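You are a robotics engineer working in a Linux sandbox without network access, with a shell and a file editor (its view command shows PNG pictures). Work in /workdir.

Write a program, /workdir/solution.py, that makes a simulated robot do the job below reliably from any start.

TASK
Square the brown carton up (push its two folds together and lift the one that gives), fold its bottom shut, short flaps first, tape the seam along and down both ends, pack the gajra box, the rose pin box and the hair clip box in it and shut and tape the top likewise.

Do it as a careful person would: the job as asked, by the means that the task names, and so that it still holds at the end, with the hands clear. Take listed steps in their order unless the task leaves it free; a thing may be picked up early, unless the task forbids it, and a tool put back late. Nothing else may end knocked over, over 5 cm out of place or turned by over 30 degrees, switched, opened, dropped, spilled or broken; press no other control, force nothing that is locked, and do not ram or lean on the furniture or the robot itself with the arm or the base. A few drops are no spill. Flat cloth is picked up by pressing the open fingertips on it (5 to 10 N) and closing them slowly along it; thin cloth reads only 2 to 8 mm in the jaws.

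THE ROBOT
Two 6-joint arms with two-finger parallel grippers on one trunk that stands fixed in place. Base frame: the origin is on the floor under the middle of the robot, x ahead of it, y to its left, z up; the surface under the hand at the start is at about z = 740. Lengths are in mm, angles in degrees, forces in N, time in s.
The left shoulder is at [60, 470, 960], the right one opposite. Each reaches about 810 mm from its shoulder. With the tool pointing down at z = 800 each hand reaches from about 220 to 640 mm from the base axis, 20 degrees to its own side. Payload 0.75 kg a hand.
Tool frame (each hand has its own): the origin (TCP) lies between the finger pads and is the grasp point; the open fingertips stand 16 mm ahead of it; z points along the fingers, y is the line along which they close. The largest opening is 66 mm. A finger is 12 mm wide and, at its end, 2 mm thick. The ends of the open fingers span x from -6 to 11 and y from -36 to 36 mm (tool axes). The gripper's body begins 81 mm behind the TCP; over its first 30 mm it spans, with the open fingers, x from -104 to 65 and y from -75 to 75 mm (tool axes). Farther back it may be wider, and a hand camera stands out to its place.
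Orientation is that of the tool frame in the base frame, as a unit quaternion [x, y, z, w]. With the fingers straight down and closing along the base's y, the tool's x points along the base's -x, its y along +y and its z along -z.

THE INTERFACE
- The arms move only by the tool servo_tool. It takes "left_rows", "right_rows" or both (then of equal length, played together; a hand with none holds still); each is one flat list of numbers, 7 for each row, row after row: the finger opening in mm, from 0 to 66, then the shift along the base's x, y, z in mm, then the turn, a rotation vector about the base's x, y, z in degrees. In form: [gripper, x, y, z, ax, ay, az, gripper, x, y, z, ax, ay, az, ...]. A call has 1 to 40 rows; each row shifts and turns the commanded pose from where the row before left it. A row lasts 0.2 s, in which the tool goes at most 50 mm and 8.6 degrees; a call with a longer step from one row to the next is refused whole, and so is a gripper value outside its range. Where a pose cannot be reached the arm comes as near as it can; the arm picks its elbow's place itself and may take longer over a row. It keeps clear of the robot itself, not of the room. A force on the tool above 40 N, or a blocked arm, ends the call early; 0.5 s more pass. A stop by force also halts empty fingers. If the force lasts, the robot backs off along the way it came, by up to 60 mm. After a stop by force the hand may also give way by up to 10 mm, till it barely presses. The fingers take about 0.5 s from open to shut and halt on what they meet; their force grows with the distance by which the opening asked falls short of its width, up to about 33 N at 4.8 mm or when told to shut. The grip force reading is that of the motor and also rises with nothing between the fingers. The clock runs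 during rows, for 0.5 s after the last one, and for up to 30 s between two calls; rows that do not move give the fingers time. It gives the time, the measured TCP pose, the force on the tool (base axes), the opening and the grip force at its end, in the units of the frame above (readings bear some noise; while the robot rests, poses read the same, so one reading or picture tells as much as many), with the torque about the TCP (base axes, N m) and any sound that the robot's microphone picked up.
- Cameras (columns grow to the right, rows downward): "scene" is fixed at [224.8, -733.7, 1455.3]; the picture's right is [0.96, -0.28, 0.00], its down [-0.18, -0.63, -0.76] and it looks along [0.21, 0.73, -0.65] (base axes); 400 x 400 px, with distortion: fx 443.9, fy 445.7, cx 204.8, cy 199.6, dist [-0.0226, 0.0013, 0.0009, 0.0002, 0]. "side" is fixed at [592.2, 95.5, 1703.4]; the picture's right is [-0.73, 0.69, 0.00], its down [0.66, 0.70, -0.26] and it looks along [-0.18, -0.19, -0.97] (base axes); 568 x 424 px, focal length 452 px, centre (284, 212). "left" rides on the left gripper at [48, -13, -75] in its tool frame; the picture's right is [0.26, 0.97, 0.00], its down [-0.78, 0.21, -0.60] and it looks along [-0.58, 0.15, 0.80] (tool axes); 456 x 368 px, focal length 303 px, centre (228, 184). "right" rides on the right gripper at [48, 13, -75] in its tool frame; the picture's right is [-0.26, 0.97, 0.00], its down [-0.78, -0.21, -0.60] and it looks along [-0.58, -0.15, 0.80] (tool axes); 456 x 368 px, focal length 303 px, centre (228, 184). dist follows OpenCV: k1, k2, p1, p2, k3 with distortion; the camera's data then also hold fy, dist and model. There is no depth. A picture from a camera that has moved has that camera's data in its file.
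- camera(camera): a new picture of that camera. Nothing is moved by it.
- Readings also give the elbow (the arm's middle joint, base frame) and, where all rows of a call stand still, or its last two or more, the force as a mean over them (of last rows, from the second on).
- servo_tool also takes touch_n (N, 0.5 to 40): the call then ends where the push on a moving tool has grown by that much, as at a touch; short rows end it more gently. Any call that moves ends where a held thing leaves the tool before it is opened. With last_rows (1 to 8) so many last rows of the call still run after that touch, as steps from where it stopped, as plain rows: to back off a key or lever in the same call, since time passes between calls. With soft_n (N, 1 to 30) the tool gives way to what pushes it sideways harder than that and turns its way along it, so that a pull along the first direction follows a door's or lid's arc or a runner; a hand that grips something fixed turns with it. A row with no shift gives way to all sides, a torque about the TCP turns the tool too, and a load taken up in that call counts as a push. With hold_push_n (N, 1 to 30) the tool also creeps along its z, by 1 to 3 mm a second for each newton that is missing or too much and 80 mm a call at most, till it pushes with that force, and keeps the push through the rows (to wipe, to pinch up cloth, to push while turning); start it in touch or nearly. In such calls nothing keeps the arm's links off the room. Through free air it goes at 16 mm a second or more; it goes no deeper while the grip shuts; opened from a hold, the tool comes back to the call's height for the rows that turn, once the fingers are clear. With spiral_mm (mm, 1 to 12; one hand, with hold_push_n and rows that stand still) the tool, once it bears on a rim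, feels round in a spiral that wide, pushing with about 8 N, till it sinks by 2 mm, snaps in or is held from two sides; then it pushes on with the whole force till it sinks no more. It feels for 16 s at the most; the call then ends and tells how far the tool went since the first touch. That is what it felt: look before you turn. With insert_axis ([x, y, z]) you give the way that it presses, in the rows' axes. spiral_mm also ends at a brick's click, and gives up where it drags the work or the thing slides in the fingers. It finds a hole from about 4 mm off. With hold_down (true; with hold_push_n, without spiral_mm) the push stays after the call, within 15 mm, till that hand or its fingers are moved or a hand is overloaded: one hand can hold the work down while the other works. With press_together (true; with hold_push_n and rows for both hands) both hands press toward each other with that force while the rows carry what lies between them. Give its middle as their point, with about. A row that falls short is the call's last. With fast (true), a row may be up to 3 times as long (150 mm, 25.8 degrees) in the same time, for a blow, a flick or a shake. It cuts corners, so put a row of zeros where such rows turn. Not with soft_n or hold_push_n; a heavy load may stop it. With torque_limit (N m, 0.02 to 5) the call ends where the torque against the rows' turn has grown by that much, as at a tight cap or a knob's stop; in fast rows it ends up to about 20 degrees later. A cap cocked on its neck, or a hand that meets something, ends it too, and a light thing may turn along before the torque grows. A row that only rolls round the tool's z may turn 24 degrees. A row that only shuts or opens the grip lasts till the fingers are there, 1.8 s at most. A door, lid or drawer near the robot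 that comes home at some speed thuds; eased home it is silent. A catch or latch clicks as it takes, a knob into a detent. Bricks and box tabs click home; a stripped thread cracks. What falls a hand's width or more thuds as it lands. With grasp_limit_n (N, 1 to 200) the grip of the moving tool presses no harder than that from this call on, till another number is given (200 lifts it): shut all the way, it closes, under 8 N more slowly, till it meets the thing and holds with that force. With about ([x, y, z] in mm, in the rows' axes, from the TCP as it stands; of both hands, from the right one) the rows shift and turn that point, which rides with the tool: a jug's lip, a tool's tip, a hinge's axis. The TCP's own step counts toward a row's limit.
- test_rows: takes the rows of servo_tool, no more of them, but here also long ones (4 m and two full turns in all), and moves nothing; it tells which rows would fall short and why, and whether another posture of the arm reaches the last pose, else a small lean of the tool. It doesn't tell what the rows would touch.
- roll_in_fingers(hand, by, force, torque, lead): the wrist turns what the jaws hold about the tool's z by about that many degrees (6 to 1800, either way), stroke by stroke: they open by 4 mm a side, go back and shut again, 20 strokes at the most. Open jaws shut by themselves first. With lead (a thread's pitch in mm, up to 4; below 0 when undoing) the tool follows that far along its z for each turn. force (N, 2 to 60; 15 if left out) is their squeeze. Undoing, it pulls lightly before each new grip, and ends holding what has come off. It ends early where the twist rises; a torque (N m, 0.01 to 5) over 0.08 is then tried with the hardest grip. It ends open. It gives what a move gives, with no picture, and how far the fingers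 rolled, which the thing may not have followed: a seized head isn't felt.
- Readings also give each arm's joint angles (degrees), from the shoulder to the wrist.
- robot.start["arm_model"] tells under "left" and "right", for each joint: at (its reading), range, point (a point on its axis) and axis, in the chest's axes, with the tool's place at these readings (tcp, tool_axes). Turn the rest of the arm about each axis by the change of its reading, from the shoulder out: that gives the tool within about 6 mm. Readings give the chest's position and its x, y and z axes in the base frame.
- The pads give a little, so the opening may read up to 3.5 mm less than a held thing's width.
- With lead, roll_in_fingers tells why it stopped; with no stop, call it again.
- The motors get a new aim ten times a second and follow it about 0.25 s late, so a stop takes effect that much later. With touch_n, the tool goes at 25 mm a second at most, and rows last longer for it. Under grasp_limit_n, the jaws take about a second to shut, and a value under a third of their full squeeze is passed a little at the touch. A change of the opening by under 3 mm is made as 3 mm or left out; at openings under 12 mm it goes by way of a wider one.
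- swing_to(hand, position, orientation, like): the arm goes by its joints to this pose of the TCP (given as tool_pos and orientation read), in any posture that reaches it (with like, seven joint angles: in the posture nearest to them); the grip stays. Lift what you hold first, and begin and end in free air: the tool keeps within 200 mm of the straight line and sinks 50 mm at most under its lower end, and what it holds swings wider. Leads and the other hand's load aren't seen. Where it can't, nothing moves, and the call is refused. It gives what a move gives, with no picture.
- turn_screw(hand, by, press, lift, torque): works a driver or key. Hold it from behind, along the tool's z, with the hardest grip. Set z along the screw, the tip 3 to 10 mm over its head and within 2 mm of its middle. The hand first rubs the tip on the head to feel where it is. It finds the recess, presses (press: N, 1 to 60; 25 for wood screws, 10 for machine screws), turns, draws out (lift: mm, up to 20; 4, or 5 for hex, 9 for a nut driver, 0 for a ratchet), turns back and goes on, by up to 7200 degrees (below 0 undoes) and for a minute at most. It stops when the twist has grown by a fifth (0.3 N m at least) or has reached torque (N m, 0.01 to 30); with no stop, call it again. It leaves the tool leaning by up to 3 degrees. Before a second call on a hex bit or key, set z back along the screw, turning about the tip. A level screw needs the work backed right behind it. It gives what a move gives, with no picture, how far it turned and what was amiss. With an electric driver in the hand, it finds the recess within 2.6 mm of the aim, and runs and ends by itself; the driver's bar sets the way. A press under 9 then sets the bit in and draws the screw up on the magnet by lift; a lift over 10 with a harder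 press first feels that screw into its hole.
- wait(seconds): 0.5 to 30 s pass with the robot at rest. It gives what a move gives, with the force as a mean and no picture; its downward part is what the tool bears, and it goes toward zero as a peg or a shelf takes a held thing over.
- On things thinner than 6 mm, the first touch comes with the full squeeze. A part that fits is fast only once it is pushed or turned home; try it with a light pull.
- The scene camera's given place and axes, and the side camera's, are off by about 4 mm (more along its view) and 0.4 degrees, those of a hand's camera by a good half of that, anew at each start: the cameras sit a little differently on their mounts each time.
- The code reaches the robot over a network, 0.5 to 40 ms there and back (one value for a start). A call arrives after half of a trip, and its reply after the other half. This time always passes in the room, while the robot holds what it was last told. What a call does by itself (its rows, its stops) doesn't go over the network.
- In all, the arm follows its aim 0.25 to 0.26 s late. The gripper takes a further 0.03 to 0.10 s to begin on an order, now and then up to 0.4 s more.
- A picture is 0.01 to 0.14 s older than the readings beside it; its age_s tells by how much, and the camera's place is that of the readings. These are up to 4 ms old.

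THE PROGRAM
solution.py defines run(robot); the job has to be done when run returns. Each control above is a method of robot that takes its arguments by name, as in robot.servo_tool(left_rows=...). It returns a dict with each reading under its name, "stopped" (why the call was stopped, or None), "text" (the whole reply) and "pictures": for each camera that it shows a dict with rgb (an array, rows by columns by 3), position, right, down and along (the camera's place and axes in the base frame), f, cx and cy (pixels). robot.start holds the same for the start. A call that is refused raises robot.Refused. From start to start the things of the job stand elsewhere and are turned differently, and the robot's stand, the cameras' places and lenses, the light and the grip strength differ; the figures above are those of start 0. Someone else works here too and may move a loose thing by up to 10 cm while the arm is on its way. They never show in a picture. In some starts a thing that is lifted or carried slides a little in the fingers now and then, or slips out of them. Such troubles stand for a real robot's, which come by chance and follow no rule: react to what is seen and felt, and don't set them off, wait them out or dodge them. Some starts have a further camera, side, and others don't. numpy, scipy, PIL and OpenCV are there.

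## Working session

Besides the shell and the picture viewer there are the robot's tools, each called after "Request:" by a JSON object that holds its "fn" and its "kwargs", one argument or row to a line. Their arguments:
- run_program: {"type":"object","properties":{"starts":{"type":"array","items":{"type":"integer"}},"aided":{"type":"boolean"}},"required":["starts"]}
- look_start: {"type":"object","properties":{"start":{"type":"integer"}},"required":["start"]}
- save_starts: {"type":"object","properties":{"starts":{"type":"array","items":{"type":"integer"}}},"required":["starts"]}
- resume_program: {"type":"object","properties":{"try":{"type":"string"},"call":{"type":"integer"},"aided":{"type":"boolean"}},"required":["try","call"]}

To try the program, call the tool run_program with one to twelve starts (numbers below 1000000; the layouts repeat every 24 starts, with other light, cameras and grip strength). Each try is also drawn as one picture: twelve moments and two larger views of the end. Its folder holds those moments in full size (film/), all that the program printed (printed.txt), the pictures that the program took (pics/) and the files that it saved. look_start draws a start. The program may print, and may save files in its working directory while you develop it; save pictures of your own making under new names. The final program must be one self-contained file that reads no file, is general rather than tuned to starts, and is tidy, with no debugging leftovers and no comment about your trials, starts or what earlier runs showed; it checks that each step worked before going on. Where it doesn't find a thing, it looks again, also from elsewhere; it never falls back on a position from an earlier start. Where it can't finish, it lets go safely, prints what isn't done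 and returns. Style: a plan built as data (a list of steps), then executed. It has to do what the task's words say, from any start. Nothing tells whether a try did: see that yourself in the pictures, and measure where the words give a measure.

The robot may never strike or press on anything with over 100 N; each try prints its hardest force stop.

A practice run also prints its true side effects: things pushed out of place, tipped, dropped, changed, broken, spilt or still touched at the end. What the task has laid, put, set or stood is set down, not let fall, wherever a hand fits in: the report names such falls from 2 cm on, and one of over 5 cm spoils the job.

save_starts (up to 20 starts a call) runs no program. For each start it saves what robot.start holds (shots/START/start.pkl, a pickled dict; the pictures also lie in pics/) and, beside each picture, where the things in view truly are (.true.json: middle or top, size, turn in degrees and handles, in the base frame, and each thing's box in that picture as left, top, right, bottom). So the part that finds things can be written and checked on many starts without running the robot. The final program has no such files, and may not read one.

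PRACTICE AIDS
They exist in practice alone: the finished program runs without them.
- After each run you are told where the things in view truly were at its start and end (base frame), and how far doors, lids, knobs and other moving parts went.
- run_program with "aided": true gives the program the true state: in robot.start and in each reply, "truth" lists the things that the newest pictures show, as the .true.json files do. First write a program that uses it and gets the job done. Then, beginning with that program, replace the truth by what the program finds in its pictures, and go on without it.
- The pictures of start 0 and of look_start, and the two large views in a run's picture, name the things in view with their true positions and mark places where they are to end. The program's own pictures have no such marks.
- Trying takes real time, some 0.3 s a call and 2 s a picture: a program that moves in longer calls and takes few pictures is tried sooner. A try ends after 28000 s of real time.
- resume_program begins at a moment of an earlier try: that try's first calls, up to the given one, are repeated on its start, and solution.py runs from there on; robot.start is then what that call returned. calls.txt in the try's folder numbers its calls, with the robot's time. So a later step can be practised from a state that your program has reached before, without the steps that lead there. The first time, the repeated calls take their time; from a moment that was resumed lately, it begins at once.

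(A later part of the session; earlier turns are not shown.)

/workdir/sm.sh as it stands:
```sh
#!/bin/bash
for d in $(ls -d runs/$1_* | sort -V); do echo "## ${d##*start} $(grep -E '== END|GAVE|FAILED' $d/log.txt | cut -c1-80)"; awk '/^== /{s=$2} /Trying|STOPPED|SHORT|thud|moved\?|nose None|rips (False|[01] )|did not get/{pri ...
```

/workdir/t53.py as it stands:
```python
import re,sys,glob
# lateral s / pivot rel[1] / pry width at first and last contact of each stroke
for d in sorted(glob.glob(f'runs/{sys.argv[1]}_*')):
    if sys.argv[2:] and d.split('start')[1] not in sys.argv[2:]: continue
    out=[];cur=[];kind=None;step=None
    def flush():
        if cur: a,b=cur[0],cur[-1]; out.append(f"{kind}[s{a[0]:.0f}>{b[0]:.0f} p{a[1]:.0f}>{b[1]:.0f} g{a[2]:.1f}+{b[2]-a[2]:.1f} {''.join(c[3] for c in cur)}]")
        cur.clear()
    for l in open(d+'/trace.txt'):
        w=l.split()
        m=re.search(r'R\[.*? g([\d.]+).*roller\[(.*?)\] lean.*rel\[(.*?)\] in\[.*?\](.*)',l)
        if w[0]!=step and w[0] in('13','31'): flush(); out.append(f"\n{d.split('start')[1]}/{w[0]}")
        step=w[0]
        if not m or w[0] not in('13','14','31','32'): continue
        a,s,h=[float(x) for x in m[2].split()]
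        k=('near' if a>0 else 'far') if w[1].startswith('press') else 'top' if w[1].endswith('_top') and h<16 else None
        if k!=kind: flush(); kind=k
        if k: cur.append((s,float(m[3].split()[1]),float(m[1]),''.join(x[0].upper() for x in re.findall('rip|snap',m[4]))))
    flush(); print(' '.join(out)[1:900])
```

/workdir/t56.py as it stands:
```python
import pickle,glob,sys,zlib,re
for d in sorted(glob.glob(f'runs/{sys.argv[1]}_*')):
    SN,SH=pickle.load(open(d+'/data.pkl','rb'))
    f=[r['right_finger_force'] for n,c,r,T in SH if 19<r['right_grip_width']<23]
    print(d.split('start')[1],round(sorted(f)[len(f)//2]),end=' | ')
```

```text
truly, at the end (base frame, mm): brown carton middle [339.0, -109.0, 856.0], turned -19.0 degrees; gajra box middle [331.0, 85.0, 758.0], turned 179.0 degrees; brown carton inside top [362.0, -41.0, 896.0], turned -19.0 degrees; rose pin box middle [464.0, 83.0, 755.0], turned -1.0 degrees; hair clip box middle [578.0, 23.0, 757.0], turned 86.0 degrees; brown carton back bottom flap middle [379.0, -9.0, 902.0], turned to 90.3 degrees (shut 90.0, open 0.0); brown carton back wall middle [391.0, 25.0, 856.0], turned to 92.8 degrees (shut 90.0, open 0.0); red tape gun middle [621.0, -144.0, 1010.0], turned 159.0 degrees; brown carton right bottom flap middle [428.0, -61.0, 898.0], turned to 90.0 degrees (shut 90.0, open 0.0); brown carton left bottom flap middle [302.0, -22.0, 898.0], turned to 90.0 degrees (shut 90.0, open 0.0); brown carton front bottom flap middle [350.0, -75.0, 902.0], turned to 90.3 degrees (shut 90.0, open 0.0); brown carton left wall middle [268.0, -9.0, 856.0], turned to 87.2 degrees (shut 90.0, open 0.0); brown carton right wall middle [461.0, -74.0, 856.0], turned to 87.2 degrees (shut 90.0, open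 0.0); brown carton back top flap middle [391.0, 24.0, 775.0], turned to 1.3 degrees (shut 90.0, open 0.0); brown carton right top flap middle [461.0, -75.0, 779.0], turned to 0.0 degrees (shut 90.0, open 0.0); brown carton front top flap middle [339.0, -109.0, 775.0], turned to -0.6 degrees (shut 90.0, open 0.0)
truly, parts that move: brown carton back bottom flap turns from 90 (shut) to 0 (open) degrees: 0 at the start, -1.5 to 90.4 on the way, 90.3 at the end; brown carton back wall turns from 90 (shut) to 0 (open) degrees: 178 at the start, 45 to 178 on the way, 92.8 at the end; brown carton back top flap turns from 90 (shut) to 0 (open) degrees: 0 at the start, -0.2 to 6.9 on the way, 1.3 at the end; brown carton front bottom flap turns from 90 (shut) to 0 (open) degrees: 0 at the start, 0 to 90.4 on the way, 90.3 at the end; brown carton left bottom flap turns from 90 (shut) to 0 (open) degrees: 0 at the start, 0 to 139.2 on the way, 90 at the end; brown carton left wall turns from 90 (shut) to 0 (open) degrees: 2 at the start, 2 to 135 on the way, 87.2 at the end; brown carton front top flap turns from 90 (shut) to 0 (open) degrees: 0 at the start, -6.7 to 1.9 on the way, -0.6 at the end; brown carton left top flap turns from 90 (shut) to 0 (open) degrees: 0 at the start, -0.6 to 0 on the way, -0.5 at the end

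start 78: the program ran to its end; ended at 1465 s after 651 calls; force stops 0; side effects: none; picture: runs/128_start78/film.png
truly, at the start (base frame, mm): brown carton middle [366.0, -62.0, 742.0], turned -60.0 degrees; gajra box middle [390.0, 175.0, 758.0], turned 152.0 degrees; brown carton inside top [332.0, -82.0, 813.0], turned -60.0 degrees; rose pin box middle [699.0, 173.0, 755.0], turned -49.0 degrees; hair clip box middle [523.0, 90.0, 757.0], turned 48.0 degrees; brown carton back wall middle [437.0, -183.0, 751.0], turned to 178.0 degrees (shut 90.0, open 0.0); brown carton back bottom flap middle [366.0, -224.0, 751.0], turned to 0.0 degrees (shut 90.0, open 0.0); brown carton back top flap middle [507.0, -142.0, 751.0], turned to 0.0 degrees (shut 90.0, open 0.0); brown carton left wall middle [351.0, -36.0, 748.0], turned to 2.0 degrees (shut 90.0, open 0.0); brown carton front bottom flap middle [296.0, -103.0, 742.0], turned to 0.0 degrees (shut 90.0, open 0.0); brown carton left bottom flap middle [284.0, -75.0, 748.0], turned to 0.0 degrees (shut 90.0, open 0.0); brown carton front top flap middle [436.0, -21.0, 742.0], turned to 0.0 degrees (shut 90.0, open 0.0); brown carton left top flap middle [418.0, 3.0, 748.0], turned to 0.0 degrees (shut 90.0, open 0.0); red tape gun middle [441.0, -394.0, 769.0], turned -1.0 degrees; carton leaflet middle [734.0, -148.0, 873.0], turned -92.0 degrees
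truly, at the end (base frame, mm): brown carton middle [353.0, -87.0, 787.0], turned 161.0 degrees; silk kerchief middle [463.0, -641.0, 765.0], its own corners [[355.0, -660.0, 804.0], [375.0, -545.0, 740.0], [603.0, -679.0, 741.0], [513.0, -765.0, 776.0]], 27% lying open; red tape gun middle [448.0, -403.0, 769.0], turned -3.0 degrees
truly, parts that move: brown carton back wall turns from 90 (shut) to 0 (open) degrees: 178 at the start, 45 to 178 on the way, 90.4 at the end; brown carton back bottom flap turns from 90 (shut) to 0 (open) degrees: 0 at the start, -1.7 to 90.4 on the way, 90 at the end; brown carton back top flap turns from 90 (shut) to 0 (open) degrees: 0 at the start, -115.8 to 90.3 on the way, 90.3 at the end; brown carton left wall turns from 90 (shut) to 0 (open) degrees: 2 at the start, 2 to 135 on the way, 89.6 at the end; brown carton front bottom flap turns from 90 (shut) to 0 (open) degrees: 0 at the start, -0.2 to 90.3 on the way, 90 at the end; brown carton left bottom flap turns from 90 (shut) to 0 (open) degrees: 0 at the start, -0.1 to 134.3 on the way, 89.7 at the end; brown carton front top flap turns from 90 (shut) to 0 (open) degrees: 0 at the start, -0.3 to 90.3 on the way, 90.2 at the end; brown carton left top flap turns from 90 (shut) to 0 (open) degrees: 0 at the start, 0 to 129.2 on the way, 90 at the end

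start 79: the program ran to its end; ended at 1460 s after 649 calls; force stops 0; side effects: none; picture: runs/128_start79/film.png
truly, at the start (base frame, mm): brown carton middle [407.0, -83.0, 742.0], turned -70.0 degrees; gajra box middle [349.0, 160.0, 758.0], turned -168.0 degrees; brown carton inside top [370.0, -97.0, 813.0], turned -70.0 degrees; rose pin box middle [494.0, 107.0, 755.0], turned 159.0 degrees; hair clip box middle [644.0, 159.0, 757.0], turned -176.0 degrees; brown carton back bottom flap middle [379.0, -243.0, 751.0], turned to 0.0 degrees (shut 90.0, open 0.0); brown carton right bottom flap middle [393.0, -270.0, 744.0], turned to -0.0 degrees (shut 90.0, open 0.0); brown carton back wall middle [456.0, -215.0, 751.0], turned to 178.0 degrees (shut 90.0, open 0.0); brown carton right wall middle [466.0, -243.0, 744.0], turned to 2.0 degrees (shut 90.0, open 0.0); brown carton front bottom flap middle [331.0, -112.0, 742.0], turned to 0.0 degrees (shut 90.0, open 0.0); brown carton left bottom flap middle [324.0, -82.0, 748.0], turned to 0.0 degrees (shut 90.0, open 0.0); brown carton left wall middle [396.0, -55.0, 748.0], turned to 2.0 degrees (shut 90.0, open 0.0); brown carton back top flap middle [532.0, -186.0, 751.0], turned to 0.0 degrees (shut 90.0, open 0.0); brown carton right top flap middle [539.0, -216.0, 744.0], turned to -0.0 degrees (shut 90.0, open 0.0); brown carton front top flap middle [483.0, -55.0, 742.0], turned to 0.0 degrees (shut 90.0, open 0.0); brown carton left top flap middle [469.0, -28.0, 748.0], turned to 0.0 degrees (shut 90.0, open 0.0)
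truly, at the end (base frame, mm): brown carton middle [358.0, -90.0, 787.0], turned 161.0 degrees; silk kerchief middle [463.0, -641.0, 765.0], its own corners [[355.0, -660.0, 804.0], [375.0, -545.0, 740.0], [603.0, -679.0, 741.0], [513.0, -765.0, 776.0]], 27% lying open; red tape gun middle [463.0, -454.0, 769.0], turned -11.0 degrees; brown carton back top flap middle [391.0, 13.0, 833.0], turned to 90.3 degrees (shut 90.0, open 0.0); brown carton back wall middle [403.0, 47.0, 787.0], turned to 90.7 degrees (shut 90.0, open 0.0); brown carton right top flap middle [318.0, 0.0, 829.0], turned to 90.0 degrees (shut 90.0, open 0.0)
truly, parts that move: brown carton back bottom flap turns from 90 (shut) to 0 (open) degrees: 0 at the start, -0.4 to 90.4 on the way, 90 at the end; brown carton right bottom flap turns from 90 (shut) to 0 (open) degrees: -0 at the start, -0.4 to 131.4 on the way, 89.7 at the end; brown carton back wall turns from 90 (shut) to 0 (open) degrees: 178 at the start, 45 to 178 on the way, 90.7 at the end; brown carton right wall turns from 90 (shut) to 0 (open) degrees: 2 at the start, 2 to 135 on the way, 89.3 at the end; brown carton front bottom flap turns from 90 (shut) to 0 (open) degrees: 0 at the start, -0.1 to 90.4 on the way, 90 at the end; brown carton left bottom flap turns from 90 (shut) to 0 (open) degrees: 0 at the start, -0.2 to 136.2 on the way, 89.7 at the end; brown carton left wall turns from 90 (shut) to 0 (open) degrees: 2 at the start, 2 to 135 on the way, 89.3 at the end; brown carton back top flap turns from 90 (shut) to 0 (open) degrees: 0 at the start, -110.4 to 90.3 on the way, 90.3 at the end

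start 80: the program ran to its end; ended at 1402 s after 632 calls; force stops 0; side effects: none; picture: runs/128_start80/film.png
truly, at the start (base frame, mm): brown carton middle [393.0, -116.0, 742.0], turned -90.0 degrees; gajra box middle [303.0, 104.0, 758.0], turned -86.0 degrees; brown carton inside top [353.0, -116.0, 813.0], turned -90.0 degrees; rose pin box middle [423.0, 45.0, 755.0], turned -91.0 degrees; hair clip box middle [591.0, 103.0, 757.0], turned 123.0 degrees; brown carton back wall middle [393.0, -256.0, 751.0], turned to 178.0 degrees (shut 90.0, open 0.0); brown carton back bottom flap middle [312.0, -256.0, 751.0], turned to 0.0 degrees (shut 90.0, open 0.0); brown carton right wall middle [393.0, -286.0, 744.0], turned to 2.0 degrees (shut 90.0, open 0.0); brown carton right bottom flap middle [316.0, -286.0, 744.0], turned to -0.0 degrees (shut 90.0, open 0.0); brown carton back top flap middle [474.0, -256.0, 751.0], turned to 0.0 degrees (shut 90.0, open 0.0); brown carton front bottom flap middle [312.0, -116.0, 742.0], turned to 0.0 degrees (shut 90.0, open 0.0); brown carton left wall middle [393.0, -86.0, 748.0], turned to 2.0 degrees (shut 90.0, open 0.0); brown carton left bottom flap middle [316.0, -86.0, 748.0], turned to 0.0 degrees (shut 90.0, open 0.0); brown carton right top flap middle [471.0, -286.0, 744.0], turned to -0.0 degrees (shut 90.0, open 0.0); brown carton front top flap middle [474.0, -116.0, 742.0], turned to 0.0 degrees (shut 90.0, open 0.0); brown carton left top flap middle [470.0, -86.0, 748.0], turned to 0.0 degrees (shut 90.0, open 0.0)
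truly, at the end (base frame, mm): brown carton middle [351.0, -90.0, 787.0], turned 160.0 degrees; red tape gun middle [429.0, -489.0, 769.0], turned 6.0 degrees; brown carton front top flap middle [364.0, -56.0, 833.0], turned to 90.1 degrees (shut 90.0, open 0.0); brown carton left top flap middle [438.0, -45.0, 829.0], turned to 90.0 degrees (shut 90.0, open 0.0); silk kerchief middle [413.0, -691.0, 765.0], its own corners [[305.0, -710.0, 804.0], [325.0, -595.0, 740.0], [553.0, -729.0, 741.0], [463.0, -815.0, 776.0]], 27% lying open; brown carton back top flap middle [388.0, 12.0, 833.0], turned to 90.3 degrees (shut 90.0, open 0.0); brown carton right top flap middle [314.0, 1.0, 829.0], turned to 90.0 degrees (shut 90.0, open 0.0); brown carton back wall middle [400.0, 45.0, 787.0], turned to 90.5 degrees (shut 90.0, open 0.0)
truly, parts that move: brown carton back wall turns from 90 (shut) to 0 (open) degrees: 178 at the start, 45 to 178 on the way, 90.5 at the end; brown carton back bottom flap turns from 90 (shut) to 0 (open) degrees: 0 at the start, -1.8 to 90.4 on the way, 90 at the end; brown carton right wall turns from 90 (shut) to 0 (open) degrees: 2 at the start, 2 to 135 on the way, 89.5 at the end; brown carton right bottom flap turns from 90 (shut) to 0 (open) degrees: -0 at the start, -0 to 134.2 on the way, 89.7 at the end; brown carton back top flap turns from 90 (shut) to 0 (open) degrees: 0 at the start, -111.8 to 90.3 on the way, 90.3 at the end; brown carton front bottom flap turns from 90 (shut) to 0 (open) degrees: 0 at the start, 0 to 90.4 on the way, 90 at the end; brown carton left wall turns from 90 (shut) to 0 (open) degrees: 2 at the start, 2 to 135 on the way, 89.5 at the end; brown carton left bottom flap turns from 90 (shut) to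 0 (open) degrees: 0 at the start, 0 to 135.4 on the way, 89.7 at the end

start 81: the program ran to its end; ended at 1460 s after 669 calls; force stops 4, the hardest at 59 N; side effects: none; picture: runs/128_start81/film.png
truly, at the start (base frame, mm): brown carton middle [424.0, -131.0, 742.0], turned -102.0 degrees; gajra box middle [383.0, 162.0, 758.0], turned -173.0 degrees; brown carton inside top [386.0, -122.0, 813.0], turned -102.0 degrees; rose pin box middle [500.0, 33.0, 755.0], turned -174.0 degrees; hair clip box middle [626.0, 151.0, 757.0], turned -68.0 degrees; brown carton back wall middle [394.0, -268.0, 751.0], turned to 178.0 degrees (shut 90.0, open 0.0); brown carton back bottom flap middle [315.0, -250.0, 751.0], turned to 0.0 degrees (shut 90.0, open 0.0); brown carton front bottom flap middle [345.0, -113.0, 742.0], turned to 0.0 degrees (shut 90.0, open 0.0); brown carton left bottom flap middle [355.0, -85.0, 748.0], turned to 0.0 degrees (shut 90.0, open 0.0); brown carton left wall middle [431.0, -101.0, 748.0], turned to 2.0 degrees (shut 90.0, open 0.0); brown carton right bottom flap middle [312.0, -280.0, 744.0], turned to -0.0 degrees (shut 90.0, open 0.0); brown carton right wall middle [388.0, -297.0, 744.0], turned to 2.0 degrees (shut 90.0, open 0.0); brown carton back top flap middle [474.0, -285.0, 751.0], turned to 0.0 degrees (shut 90.0, open 0.0); brown carton front top flap middle [504.0, -148.0, 742.0], turned to 0.0 degrees (shut 90.0, open 0.0); brown carton left top flap middle [506.0, -118.0, 748.0], turned to 0.0 degrees (shut 90.0, open 0.0); brown carton right top flap middle [463.0, -314.0, 744.0], turned to -0.0 degrees (shut 90.0, open 0.0)
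truly, at the end (base frame, mm): brown carton middle [352.0, -88.0, 787.0], turned 161.0 degrees; red tape gun middle [303.0, -336.0, 767.0], turned 73.0 degrees; silk kerchief middle [463.0, -691.0, 765.0], its own corners [[355.0, -710.0, 804.0], [375.0, -595.0, 740.0], [603.0, -729.0, 741.0], [513.0, -815.0, 776.0]], 27% lying open; brown carton front top flap middle [363.0, -54.0, 833.0], turned to 90.0 degrees (shut 90.0, open 0.0); brown carton left top flap middle [437.0, -42.0, 829.0], turned to 90.0 degrees (shut 90.0, open 0.0); brown carton left wall middle [471.0, -53.0, 787.0], turned to 89.5 degrees (shut 90.0, open 0.0); brown carton right top flap middle [312.0, 2.0, 829.0], turned to 90.0 degrees (shut 90.0, open 0.0); brown carton back top flap middle [386.0, 14.0, 833.0], turned to 90.3 degrees (shut 90.0, open 0.0); brown carton back wall middle [397.0, 48.0, 787.0], turned to 90.5 degrees (shut 90.0, open 0.0); brown carton right wall middle [278.0, 13.0, 787.0], turned to 89.5 degrees (shut 90.0, open 0.0)
truly, parts that move: brown carton back wall turns from 90 (shut) to 0 (open) degrees: 178 at the start, 45 to 178 on the way, 90.5 at the end; brown carton back bottom flap turns from 90 (shut) to 0 (open) degrees: 0 at the start, -1.2 to 90.4 on the way, 90 at the end; brown carton front bottom flap turns from 90 (shut) to 0 (open) degrees: 0 at the start, 0 to 90.4 on the way, 90 at the end; brown carton left bottom flap turns from 90 (shut) to 0 (open) degrees: 0 at the start, 0 to 135.3 on the way, 89.7 at the end; brown carton left wall turns from 90 (shut) to 0 (open) degrees: 2 at the start, 2 to 135 on the way, 89.5 at the end; brown carton right bottom flap turns from 90 (shut) to 0 (open) degrees: -0 at the start, -0 to 133.6 on the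 way, 89.7 at the end; brown carton right wall turns from 90 (shut) to 0 (open) degrees: 2 at the start, 2 to 135 on the way, 89.5 at the end; brown carton back top flap turns from 90 (shut) to 0 (open) degrees: 0 at the start, -115.1 to 90.3 on the way, 90.3 at the end

start 82: the program ran to its end; ended at 1471 s after 651 calls; force stops 0; side effects: none; picture: runs/128_start82/film.png
truly, at the start (base frame, mm): brown carton middle [443.0, -66.0, 742.0], turned -90.0 degrees; gajra box middle [342.0, 102.0, 758.0], turned -2.0 degrees; brown carton inside top [403.0, -66.0, 813.0], turned -90.0 degrees; rose pin box middle [405.0, 202.0, 755.0], turned 43.0 degrees; hair clip box middle [633.0, 141.0, 757.0], turned 63.0 degrees; brown carton back bottom flap middle [362.0, -206.0, 751.0], turned to 0.0 degrees (shut 90.0, open 0.0); brown carton front bottom flap middle [362.0, -66.0, 742.0], turned to 0.0 degrees (shut 90.0, open 0.0); brown carton left bottom flap middle [366.0, -36.0, 748.0], turned to 0.0 degrees (shut 90.0, open 0.0); brown carton back wall middle [443.0, -206.0, 751.0], turned to 178.0 degrees (shut 90.0, open 0.0); brown carton left wall middle [443.0, -36.0, 748.0], turned to 2.0 degrees (shut 90.0, open 0.0); brown carton back top flap middle [524.0, -206.0, 751.0], turned to 0.0 degrees (shut 90.0, open 0.0); brown carton left top flap middle [520.0, -36.0, 748.0], turned to 0.0 degrees (shut 90.0, open 0.0); brown carton front top flap middle [524.0, -66.0, 742.0], turned to 0.0 degrees (shut 90.0, open 0.0); red tape gun middle [462.0, -437.0, 769.0], turned 2.0 degrees
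truly, at the end (base frame, mm): brown carton middle [356.0, -85.0, 787.0], turned 161.0 degrees; silk kerchief middle [463.0, -641.0, 765.0], its own corners [[355.0, -660.0, 804.0], [375.0, -545.0, 740.0], [603.0, -679.0, 741.0], [513.0, -765.0, 776.0]], 27% lying open; red tape gun middle [453.0, -430.0, 769.0], turned 15.0 degrees
truly, parts that move: brown carton back bottom flap turns from 90 (shut) to 0 (open) degrees: 0 at the start, -1.1 to 90.4 on the way, 90 at the end; brown carton front bottom flap turns from 90 (shut) to 0 (open) degrees: 0 at the start, -0.1 to 90.4 on the way, 90 at the end; brown carton left bottom flap turns from 90 (shut) to 0 (open) degrees: 0 at the start, -0.1 to 135.7 on the way, 89.7 at the end; brown carton back wall turns from 90 (shut) to 0 (open) degrees: 178 at the start, 45 to 178 on the way, 91.5 at the end; brown carton left wall turns from 90 (shut) to 0 (open) degrees: 2 at the start, 2 to 135 on the way, 88.5 at the end; brown carton back top flap turns from 90 (shut) to 0 (open) degrees: 0 at the start, -115.9 to 90.3 on the way, 90.3 at the end; brown carton left top flap turns from 90 (shut) to 0 (open) degrees: 0 at the start, 0 to 129.3 on the way, 90 at the end; brown carton front top flap turns from 90 (shut) to 0 (open) degrees: 0 at the start, -1.5 to 90.3 on the way, 90.2 at the end
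```

```bash
cd /workdir && ./sm.sh 128 14; python3 t56.py 128; python3 t53.py 128
```

```text
## 62 == END [2000|955] T 360,-12,165 sh90 f90,90,90,90
14: roll_top -66 -88 13 rips 1 R g22
14: roll_top -66 -88 28 rips 0 g22
14: roll_wall -1 -19 3 rips 0 S g22
14: Trying to shut and tape the bottom: the tape does not stick to the far wall.
14: roll_wall -1 8 1 rips 1 R g22
14: roll_top 66 88 -9 rips 0 g23
14: roll_top 66 88 -24 rips 0 g23
14: Trying to shut and tape the bottom: the tape does not stick to the near wall.
23: STOPPED stopped in row 6 (right hand): the held thing left the tool
23: Trying to pack the hair clip box: stopped in row 6 (right hand): the held thing left the tool.
32: roll_top -66 -88 13 rips 0 g22
32: roll_wall -1 -4 1 rips 1 R g22
## 64 == END [1765|809] T 375,-18,162 sh92 f90,90,90,90
14: roll_wall -1 16 1 rips 1 R g23
14: roll_top -84 96 21 rips 0 g22
32: roll_wall -1 5 1 rips 1 SR g22
32: roll_top 66 88 10 rips 0 g22
32: roll_wall 1 -17 3 rips 0 g26
32: roll_top 66 88 25 rips 1 R g21
32: roll_top 66 88 25 rips 0 g21
32: roll_wall 1 -32 3 rips 0 g26
32: Trying to shut and tape the top: the tape does not stick to the near wall.
## 69 !! FAILED RuntimeError('the tape does not stick to the far wall') ['run:2390', '
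14: roll_top -66 -88 8 rips 0 g22
14: roll_top -66 -88 23 rips 0 g22
14: roll_wall -1 -24 3 rips 1 RS g22
14: Trying to shut and tape the bottom: the tape does not stick to the far wall.
14: roll_top -66 -88 8 rips 0 g22
14: roll_top -66 -88 23 rips 0 g22
14: Trying to shut and tape the bottom: the tape does not stick to the far wall.
14: roll_top -66 -88 8 rips 0 g22
14: roll_top -66 -88 23 rips 0 g22
14: Trying to shut and tape the bottom: the tape does not stick to the far wall.
14: roll_top -66 -88 8 rips 0 g22
14: roll_top -66 -88 23 rips 0 g22
## 71 == END [1534|708] T 381,-18,164 sh91 f90,90,90,90
14: roll_wall -1 -4 1 rips 1 R g22
32: roll_wall -1 -4 1 rips 1 R g22
32: roll_top 66 88 -20 rips 0 g22
32: roll_wall 1 -2 3 rips 0 g23
32: roll_top 66 88 -34 rips 0 g22
32: roll_wall 1 12 3 rips 0 g22
32: Trying to shut and tape the top: the tape does not stick to the near wall.
## 72 == END [1358|615] T 372,-15,164 sh92 f90,90,90,90
14: roll_wall -1 -4 1 rips 1 R g22
32: roll_wall -1 -4 1 rips 1 R g22
## 76 == END [1713|763] T 370,-22,161 sh90 f90,90,90,90
14: roll_wall -1 -14 1 rips 1 R g22
14: roll_top 66 88 -30 rips 0 g22
14: roll_top 66 88 -44 rips 0 g22
14: roll_wall 1 2 3 rips 0 g23
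14: Trying to shut and tape the bottom: the tape does not stick to the near wall.
32: roll_wall -1 -4 1 rips 1 R g22
## 77 !! FAILED RuntimeError('the tape does not stick to the far wall') ['run:2390', '
14: roll_wall -1 8 3 rips 1 RS g19
14: roll_top -66 -88 13 rips 0 g19
14: roll_wall -1 -4 3 rips 0 g20
14: roll_top -66 -88 28 rips 0 g19
14: Trying to shut and tape the bottom: the tape does not stick to the far wall.
14: roll_wall -1 8 3 rips 1 RS g24
14: roll_top -66 -88 13 rips 0 g22
14: roll_top -66 -88 28 rips 0 g22
14: Trying to shut and tape the bottom: the tape does not stick to the far wall.
14: roll_wall -1 8 3 rips 1 RS g22
14: roll_top -66 -88 13 rips 0 g21
14: roll_top -66 -88 28 rips 0 g20
14: Trying to shut and tape the bottom: the tape does not stick to the far wall.
14: roll_wall -1 8 3 rips 0 g22
## 78 == END [1465|651] T 378,-17,162 sh90 f90,90,90,90
14: roll_wall -1 -4 1 rips 1 R g22
32: roll_wall -1 -4 1 rips 1 R g22
32: roll_top 66 88 -20 rips 0 S g22
## 79 == END [1460|649] T 380,-22,163 sh91 f90,90,90,90
13: roll_top -10 -90 -6 rips 0 g22
13: roll_top -10 -90 -16 rips 0 g22
14: roll_wall -1 -2 1 rips 1 R g22
32: roll_wall -1 -4 1 rips 1 R g22
## 80 == END [1402|632] T 376,-22,161 sh90 f90,90,90,90
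14: roll_wall -1 -4 1 rips 1 R g20
32: roll_wall -1 -4 1 rips 1 R g19
32: roll_top 66 88 -20 rips 0 g19
## 81 !! FAILED RuntimeError('stopped in row 12 (right hand): the force on the tool pa
3: STOPPED stopped in row 6 (left hand): the held thing left the tool
3: Trying to square the carton up: stopped in row 6 (left hand): the held thing left the tool.
14: roll_wall -1 -4 1 rips 1 R g22
32: roll_wall -1 -4 1 rips 1 R g22
32: roll_top 66 88 -20 rips 0 g22
32: roll_top 66 88 -34 rips 0 g22
32: Trying to shut and tape the top: the tape does not stick to the near wall.
32: HEARD thud
32: STOPPED stopped in row 29 (right hand): the held thing left the tool
32: The right hand did not get clear: stopped in row 29 (right hand): the held thing left the tool.
26: STOPPED stopped in row 12 (right hand): the force on the tool passed its limit at 59 N 
26: Trying to shut and tape the top: stopped in row 12 (right hand): the force on the tool passed its limit at 59 N 
26: STOPPED stopped in row 12 (right hand): the force on the tool passed its limit at 51 N 
26: Trying to shut and tape the top: stopped in row 12 (right hand): the force on the tool passed its limit at 51 N 
## 82 == END [1471|651] T 381,-15,162 sh92 f90,90,90,90
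14: roll_wall -1 -4 1 rips 1 R g22
14: roll_top 66 88 -20 rips 0 g22
32: roll_wall -1 -4 1 rips 1 R g22
33: HEARD thud
33: STOPPED stopped in row 14 (right hand): the held thing left the tool
33: Trying to shut and tape the top: stopped in row 14 (right hand): the held thing left the tool.
62 22 | 64 24 | 69 26 | 71 32 | 72 33 | 76 33 | 77 22 | 78 33 | 79 33 | 80 30 | 81 32 | 82 33 | 62/13 top[s3>-0 p0>1 g22.0+1.9 RRRR] far[s2>1 p-3>-2 g22.0+5.0 RR] top[s-10>-14 p1>0 g21.7+0.6 R] far[s-9>-7 p-2>-2 g21.7+5.3 SRR] top[s8>7 p1>-0 g21.7+0.6 RR] far[s14>17 p-2>-2 g21.7+5.6 RR] top[s-30>-33 p1>1 g21.7+0.0 ] far[s17>21 p1>1 g21.7+7.7 ] 
62/13 top[s-6>-8 p-5>-4 g22.0+0.0 RR] far[s-7>-4 p-5>-4 g22.0+3.4 RRR] far[s-11>-4 p-4>-4 g22.0+3.4 R] top[s-8>-12 p-3>-4 g21.7+0.0 RRRRRRRRRR] near[s-5>-9 p-5>-3 g21.7+4.3 RR] top[s-5>-15 p-8>-6 g22.3+-0.6 SRR] near[s15>-0 p-15>-13 g22.0+4.7 RR] top[s35>35 p-13>-14 g22.9+0.0 ] near[s6>6 p-17>-19 g22.3+4.1 RR] top[s54>54 p-15>-15 g22.6+0.0 ] 
62/13 top[s-7>-14 p1>2 g22.0+0.0 RR] near[s-2>-8 p-1>1 g22.0+3.1 RRR] 
62/31 top[s7>-0 p-6>-4 g22.0+1.6 RRRR] far[s-2>-1 p-8>-7 g22.0+6.2 RRSRR] top[s-16>-18 p-6>-5 g21.7+0.0 ] far[s-2>1 p-5>-5 g21.7+6.5 RRR] far[s-5>-2 p-4>-4 g21.7+3.7 R] top[s-1>4 p-4>-4 g21.7+0.6 RRRRRRRRRR] near[s9>15 p-5>-4 g21.7+
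64/13 top[s3>-2 p6>6 g21.8+0.8 RRRRR] far[s16>12 p-2>-1 g21.8+3.5 RR] top[s-1>-16 p3>6 g21.8+0.1 RR] far[s-4>-3 p2>1 g21.8+2.9 RRR] far[s-5>-7 p3>2 g22.8+0.2 R] top[s-8>-15 p5>6 g21.8+0.0 RRRRRRRR] top[s-23>-25 p6>6 g21.8+0.0 ] top[s-4>-5 p6>6 g21.8+0.0 RRRRRRRRRR] near[s3>-0 p5>7 g21.8+3.4 RRR] 
64/31 top[s-1>-8 p-2>-2 g21.9+1.6 RRRRR] far[s1>2 p-6>-6 g21.9+3.8 RRRSR] far[s-4>1 p-5>-6 g21.8+2.7 SR] top[s-1>-3 p-2>-3 g21.8+0.0 RRRRRRRRRR] near[s0>-7 p-3>-3 g21.8+6.8 RRSRR] top[s15>17 p-9>-12 g22.3+-0.2 ] near[s41>36 p-12>-12 g22.1+5.8 ] top[s16>21 p-14>-17 g21.1+-0.4 R] near[s29>21 p-17>-17 g20.7+1.2 ] top[s23>23 p-17>-18 g20.6+0.0 ] near[s82>84 p-17>-17 g20.6+7.8 ] 
64/31 top[s-8>-10 p-3>-3 g21.9+0.0 RRR] near[s-4>-12 p-3>-2 g21.9+6.3 RRSR] top[s6>4 p-9>-10 g23.0+-1.2 RR] near[s10>4 p-10>-10 g21.8+6.3 RRR]
69/13 top[s2>-5 p-5>-3 g21.9+1.7 RRRRR] far[s2>-5 p-8>-6 g21.9+2.8 RR] top[s-10>-13 p-4>-4 g21.8+0.0 ] far[s5>0 p-6>-4 g21.8+2.7 RR] top[s-36>-38 p-2>-3 g21.8+0.0 ] far[s8>-13 p-3>3 g21.8+2.0 R] 
69/13 top[s5>-2 p-0>1 g21.9+0.0 RR] far[s-1>-3 p0>1 g21.8+1.5 RR] top[s-12>-12 p2>2 g21.8+0.0 ] far[s6>-2 p2>3 g21.8+1.7 RR] top[s-35>-36 p4>4 g21.8+0.0 ] far[s14>4 p4>6 g21.8+3.5 RR] 
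69/13 top[s3>-3 p-1>1 g21.9+0.0 RR] far[s-3>-7 p-0>1 g21.9+3.1 RR] top[s-14>-16 p3>2 g21.8+0.0 ] far[s2>-11 p2>5 g21.8+3.4 RR] top[s-42>-46 p6>6 g21.8+0.0 ] far[s3>-8 p5>9 g21.8+3.4 RR] 
69/13 top[s1>-5 p3>4 g21.9+0.2 RR] far[s-1>-6 p2>3 g21.9+2.6 RR] top[s-11>-11 p5>4 g21.8+0.0 ] far[s4>-2 p4>5 g21.8+3.4 RR] top[s-37>-38 p7>6 g21.8+0.0 ] far[s9>5 p6>7 g21.8+4.0 RR]
71/13 top[s5>-4 p-17>-15 g21.8+0.0 RRRRR] far[s1>1 p-16>-16 g21.8+0.0 RRR] far[s3>3 p-16>-16 g21.8+0.0 R] top[s2>3 p-15>-15 g21.8+0.0 RRRRRRRRRRR] near[s9>-2 p-15>-11 g21.8+0.8 RRR] 
71/31 top[s-0>-7 p-4>-4 g21.8+0.2 RRRRR] far[s-2>1 p-6>-6 g21.8+1.5 RRR] far[s-1>-2 p-5>-5 g21.8+0.7 R] top[s2>8 p-4>-5 g21.7+0.0 RRRRRRRRRR] near[s13>-2 p-5>-3 g21.7+4.0 RRSRR] top[s49>49 p-13>-15 g21.7+0.0 ] near[s31>20 p-14>-13 g21.7+5.7 ] top[s76>76 p-17>-18 g22.4+0.0 ] near[s26>21 p-17>-17 g22.4+4.8 ] 
71/31 top[s4>3 p-8>-7 g21.8+0.0 RRR] near[s6>-8 p-7>-4 g21.8+3.4 RRRSR]
72/13 top[s2>-2 p-17>-16 g21.7+0.0 RRRRR] far[s1>5 p-16>-16 g21.7+0.3 RRR] far[s-1>4 p-15>-16 g22.0+0.0 R] top[s4>-5 p-15>-15 g21.7+0.0 RRRRRRRRRRR] near[s3>-4 p-15>-14 g21.7+1.5 RRR] 
72/31 top[s2>-5 p-11>-10 g21.7+0.0 RRRRR] far[s2>-2 p-11>-10 g21.7+1.5 RRR] far[s-2>2 p-10>-10 g22.0+0.0 R] top[s-1>-1 p-9>-9 g21.7+0.0 RRRRRRRRRRR] near[s0>-6 p-9>-9 g21.7+2.6 RRR]
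76/13 top[s4>-4 p-2>0 g21.8+0.0 RRRRR] far[s-4>-4 p-0>-0 g21.8+0.4 RR] top[s6>4 p1>1 g21.8+0.0 SRR] far[s2>3 p1>0 g21.8+0.0 RRR] far[s4>4 p0>1 g21.8+0.0 R] top[s7>4 p1>2 g21.8+0.0 RRRRRRRRRRR] near[s12>-23 p2>13 g21.8+1.0 RR] top[s15>16 p2>2 g22.3+-0.1 ] near[s-2>-38 p2>13 g22.2+0.4 RR] top[s26>26 p3>3 g22.2+0.0 ] near[s-18>-49 p3>13 g22.1+0.7 ] 
76/13 top[s7>3 p0>1 g21.8+0.0 RRR] near[s10>3 p1>3 g21.8+0.5 RRR] 
76/31 top[s4>-10 p-5>-3 g21.8+0.1 RRRRRR] far[s-9>-4 p-3>-4 g21.9+1.5 RRR] far[s-8>-6 p-4>-4 g21.9+0.3 R] top[s-4>3 p-3>-2 g21.8+0.0 RRRRRRRRRR] near[s6>-6 p-2>0 g21.8+3.3 RRR]
77/13 top[s1>-5 p2>3 g19.2+0.3 RRRRRR] far[s-5>-14 p1>3 g18.9+3.4 R] top[s-37>-37 p8>8 g18.9+0.0 ] far[s-18>-13 p7>6 g18.9+5.3 ] top[s-48>-47 p8>7 g18.9+0.0 ] far[s3>8 p6>5 g18.9+4.7 RR] 
77/13 top[s-1>-7 p-2>-1 g22.0+0.0 RR] far[s-4>-13 p-2>-0 g22.0+3.4 R] top[s-19>-19 p1>1 g21.7+0.0 ] far[s-0>-13 p0>3 g21.7+3.4 RR] top[s-30>-32 p-0>-0 g21.7+0.0 ] far[s18>5 p-1>2 g21.7+4.3 RR] 
77/13 top[s-5>-9 p-12>-11 g21.7+0.0 RR] far[s-9>-15 p-12>-10 g21.7+1.9 R] top[s-21>-21 p-10>-10 g20.8+0.0 ] far[s2>4 p-12>-12 g20.8+4.0 RR] top[s-45>-46 p-8>-8 g20.5+0.0 ] far[s10>10 p-10>-10 g20.5+3.4 RR] 
77/13 top[s-2>-11 p-3>-1 g21.7+0.3 RR] far[s-10>-14 p-2>-1 g21.7+4.0 ] top[s-23>-23 p1>0 g20.8+0.0 ] far[s-5>-1 p-0>-0 g20.8+5.6 RR] top[s-44>-45 p2>2 g20.8+0.0 ] far[s2>-11 p1>5 g20.8+5.2 ]
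78/13 top[s-0>-5 p-8>-7 g21.8+0.2 RRRRR] far[s10>7 p-8>-8 g21.8+0.2 RRR] far[s9>9 p-8>-8 g22.0+0.0 R] top[s4>-4 p-7>-7 g21.8+0.0 RRRRRRRRRR] near[s-3>-21 p-7>0 g21.8+2.4 RR] top[s13>10 p-9>-8 g21.8+0.0 SRR] near[s13>10 p-8>-6 g21.8+1.0 RRR] 
78/31 top[s5>-6 p-14>-12 g21.8+0.2 RRRRR] far[s1>-2 p-14>-13 g21.8+1.7 RRR] far[s-0>-3 p-13>-13 g21.8+0.7 R] top[s-2>2 p-12>-12 g21.8+0.0 RRRRRRRRRR] near[s7>3 p-12>-12 g21.8+3.4 RRSRR] top[s36>37 p-18>-20 g22.2+-0.2 S] near[s19>16 p-20>-20 g22.0+2.5 RRR]
79/13 top[s16>17 p-17>-17 g21.8+0.0 ] top[s25>25 p-16>-16 g21.8+0.0 ] top[s3>-13 p-17>-12 g21.8+0.2 RRRRR] far[s-2>-9 p-15>-13 g21.8+0.3 RR] top[s2>-1 p-12>-11 g21.8+0.2 SRR] far[s-2>-6 p-11>-11 g21.8+0.2 RRR] far[s-5>-5 p-10>-10 g22.0+0.0 R] top[s-5>-14 p-9>-8 g21.8+0.0 RRRRRRRRRRR] near[s-7>-16 p-8>-5 g21.8+0.7 RRR] 
79/31 top[s-1>-6 p-14>-13 g21.8+0.2 RRRRR] far[s-2>-2 p-13>-14 g21.8+1.6 RRR] far[s1>3 p-15>-16 g22.0+0.1 R] top[s11>4 p-16>-13 g21.6+0.0 RRRRRRRRRR] near[s12>1 p-14>-11 g21.6+3.4 RRR]
80/13 top[s3>-4 p7>8 g19.5+0.0 RRRRRR] far[s-2>-4 p8>7 g19.5+0.0 RRR] far[s2>-3 p7>7 g19.5+0.0 R] top[s4>-0 p9>9 g19.5+0.0 RRRRRRRRRR] near[s4>6 p10>10 g19.5+1.0 RRR] 
80/31 top[s1>-13 p5>7 g19.1+0.4 RRRRRR] far[s-12>-11 p7>7 g19.5+2.3 SRRR] far[s-10>-13 p6>6 g19.1+0.7 R] top[s-2>3 p7>7 g19.1+0.0 RRRRRRRRRR] near[s7>6 p7>3 g19.1+6.3 RRSRR] top[s44>40 p-1>-2 g18.8+0.0 ] near[s22>12 p-1>-1 g18.8+6.0 RRR]
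81/13 top[s3>-2 p-2>-1 g21.8+0.2 RRRRR] far[s3>-3 p-2>-1 g21.8+0.4 RRR] far[s-2>-6 p-1>-0 g22.0+0.0 R] top[s3>2 p-0>-0 g21.8+0.0 RRRRRRRRRR] near[s9>-19 p-1>9 g21.8+1.1 RRR] 
81/31 top[s4>-3 p-0>0 g21.8+0.2 RRRRR] far[s-5>-4 p-0>-0 g22.0+2.0 RRR] far[s-5>-5 p-0>-0 g21.8+0.4 R] top[s-1>8 p1>-0 g21.8+0.0 RRRRRRRRRRR] near[s12>4 p-0>-1 g21.8+3.9 RRSRR] top[s41>43 p-6>-8 g22.0+0.0 ] near[s25>14 p-8>-8 g22.0+4.0 RRSRR] top[s73>74 p-11>-12 g22.2+0.0 ] near[s21>8 p-11>-11 g22.2+4.2 RRSRR]
82/13 top[s1>-2 p-14>-12 g22.0+0.0 RRRRR] far[s6>9 p-13>-14 g22.0+0.0 RRR] far[s4>5 p-13>-14 g22.0+0.0 R] top[s7>1 p-13>-12 g22.0+0.0 RRRRRRRRRRR] near[s16>-1 p-15>-10 g22.0+1.8 RR] top[s21>21 p-14>-14 g22.0+0.0 ] near[s0>-6 p-14>-12 g22.0+0.7 RRR] 
82/31 top[s-2>-5 p-12>-12 g22.0+0.0 RRRRR] far[s3>-1 p-12>-12 g22.0+1.8 RRR] far[s-2>1 p-12>-12 g22.0+0.0 R] top[s1>2 p-11>-11 g22.0+0.0 RRRRRRRRRRR] near[s6>-8 p-11>-8 g22.0+2.8 RRR]
```

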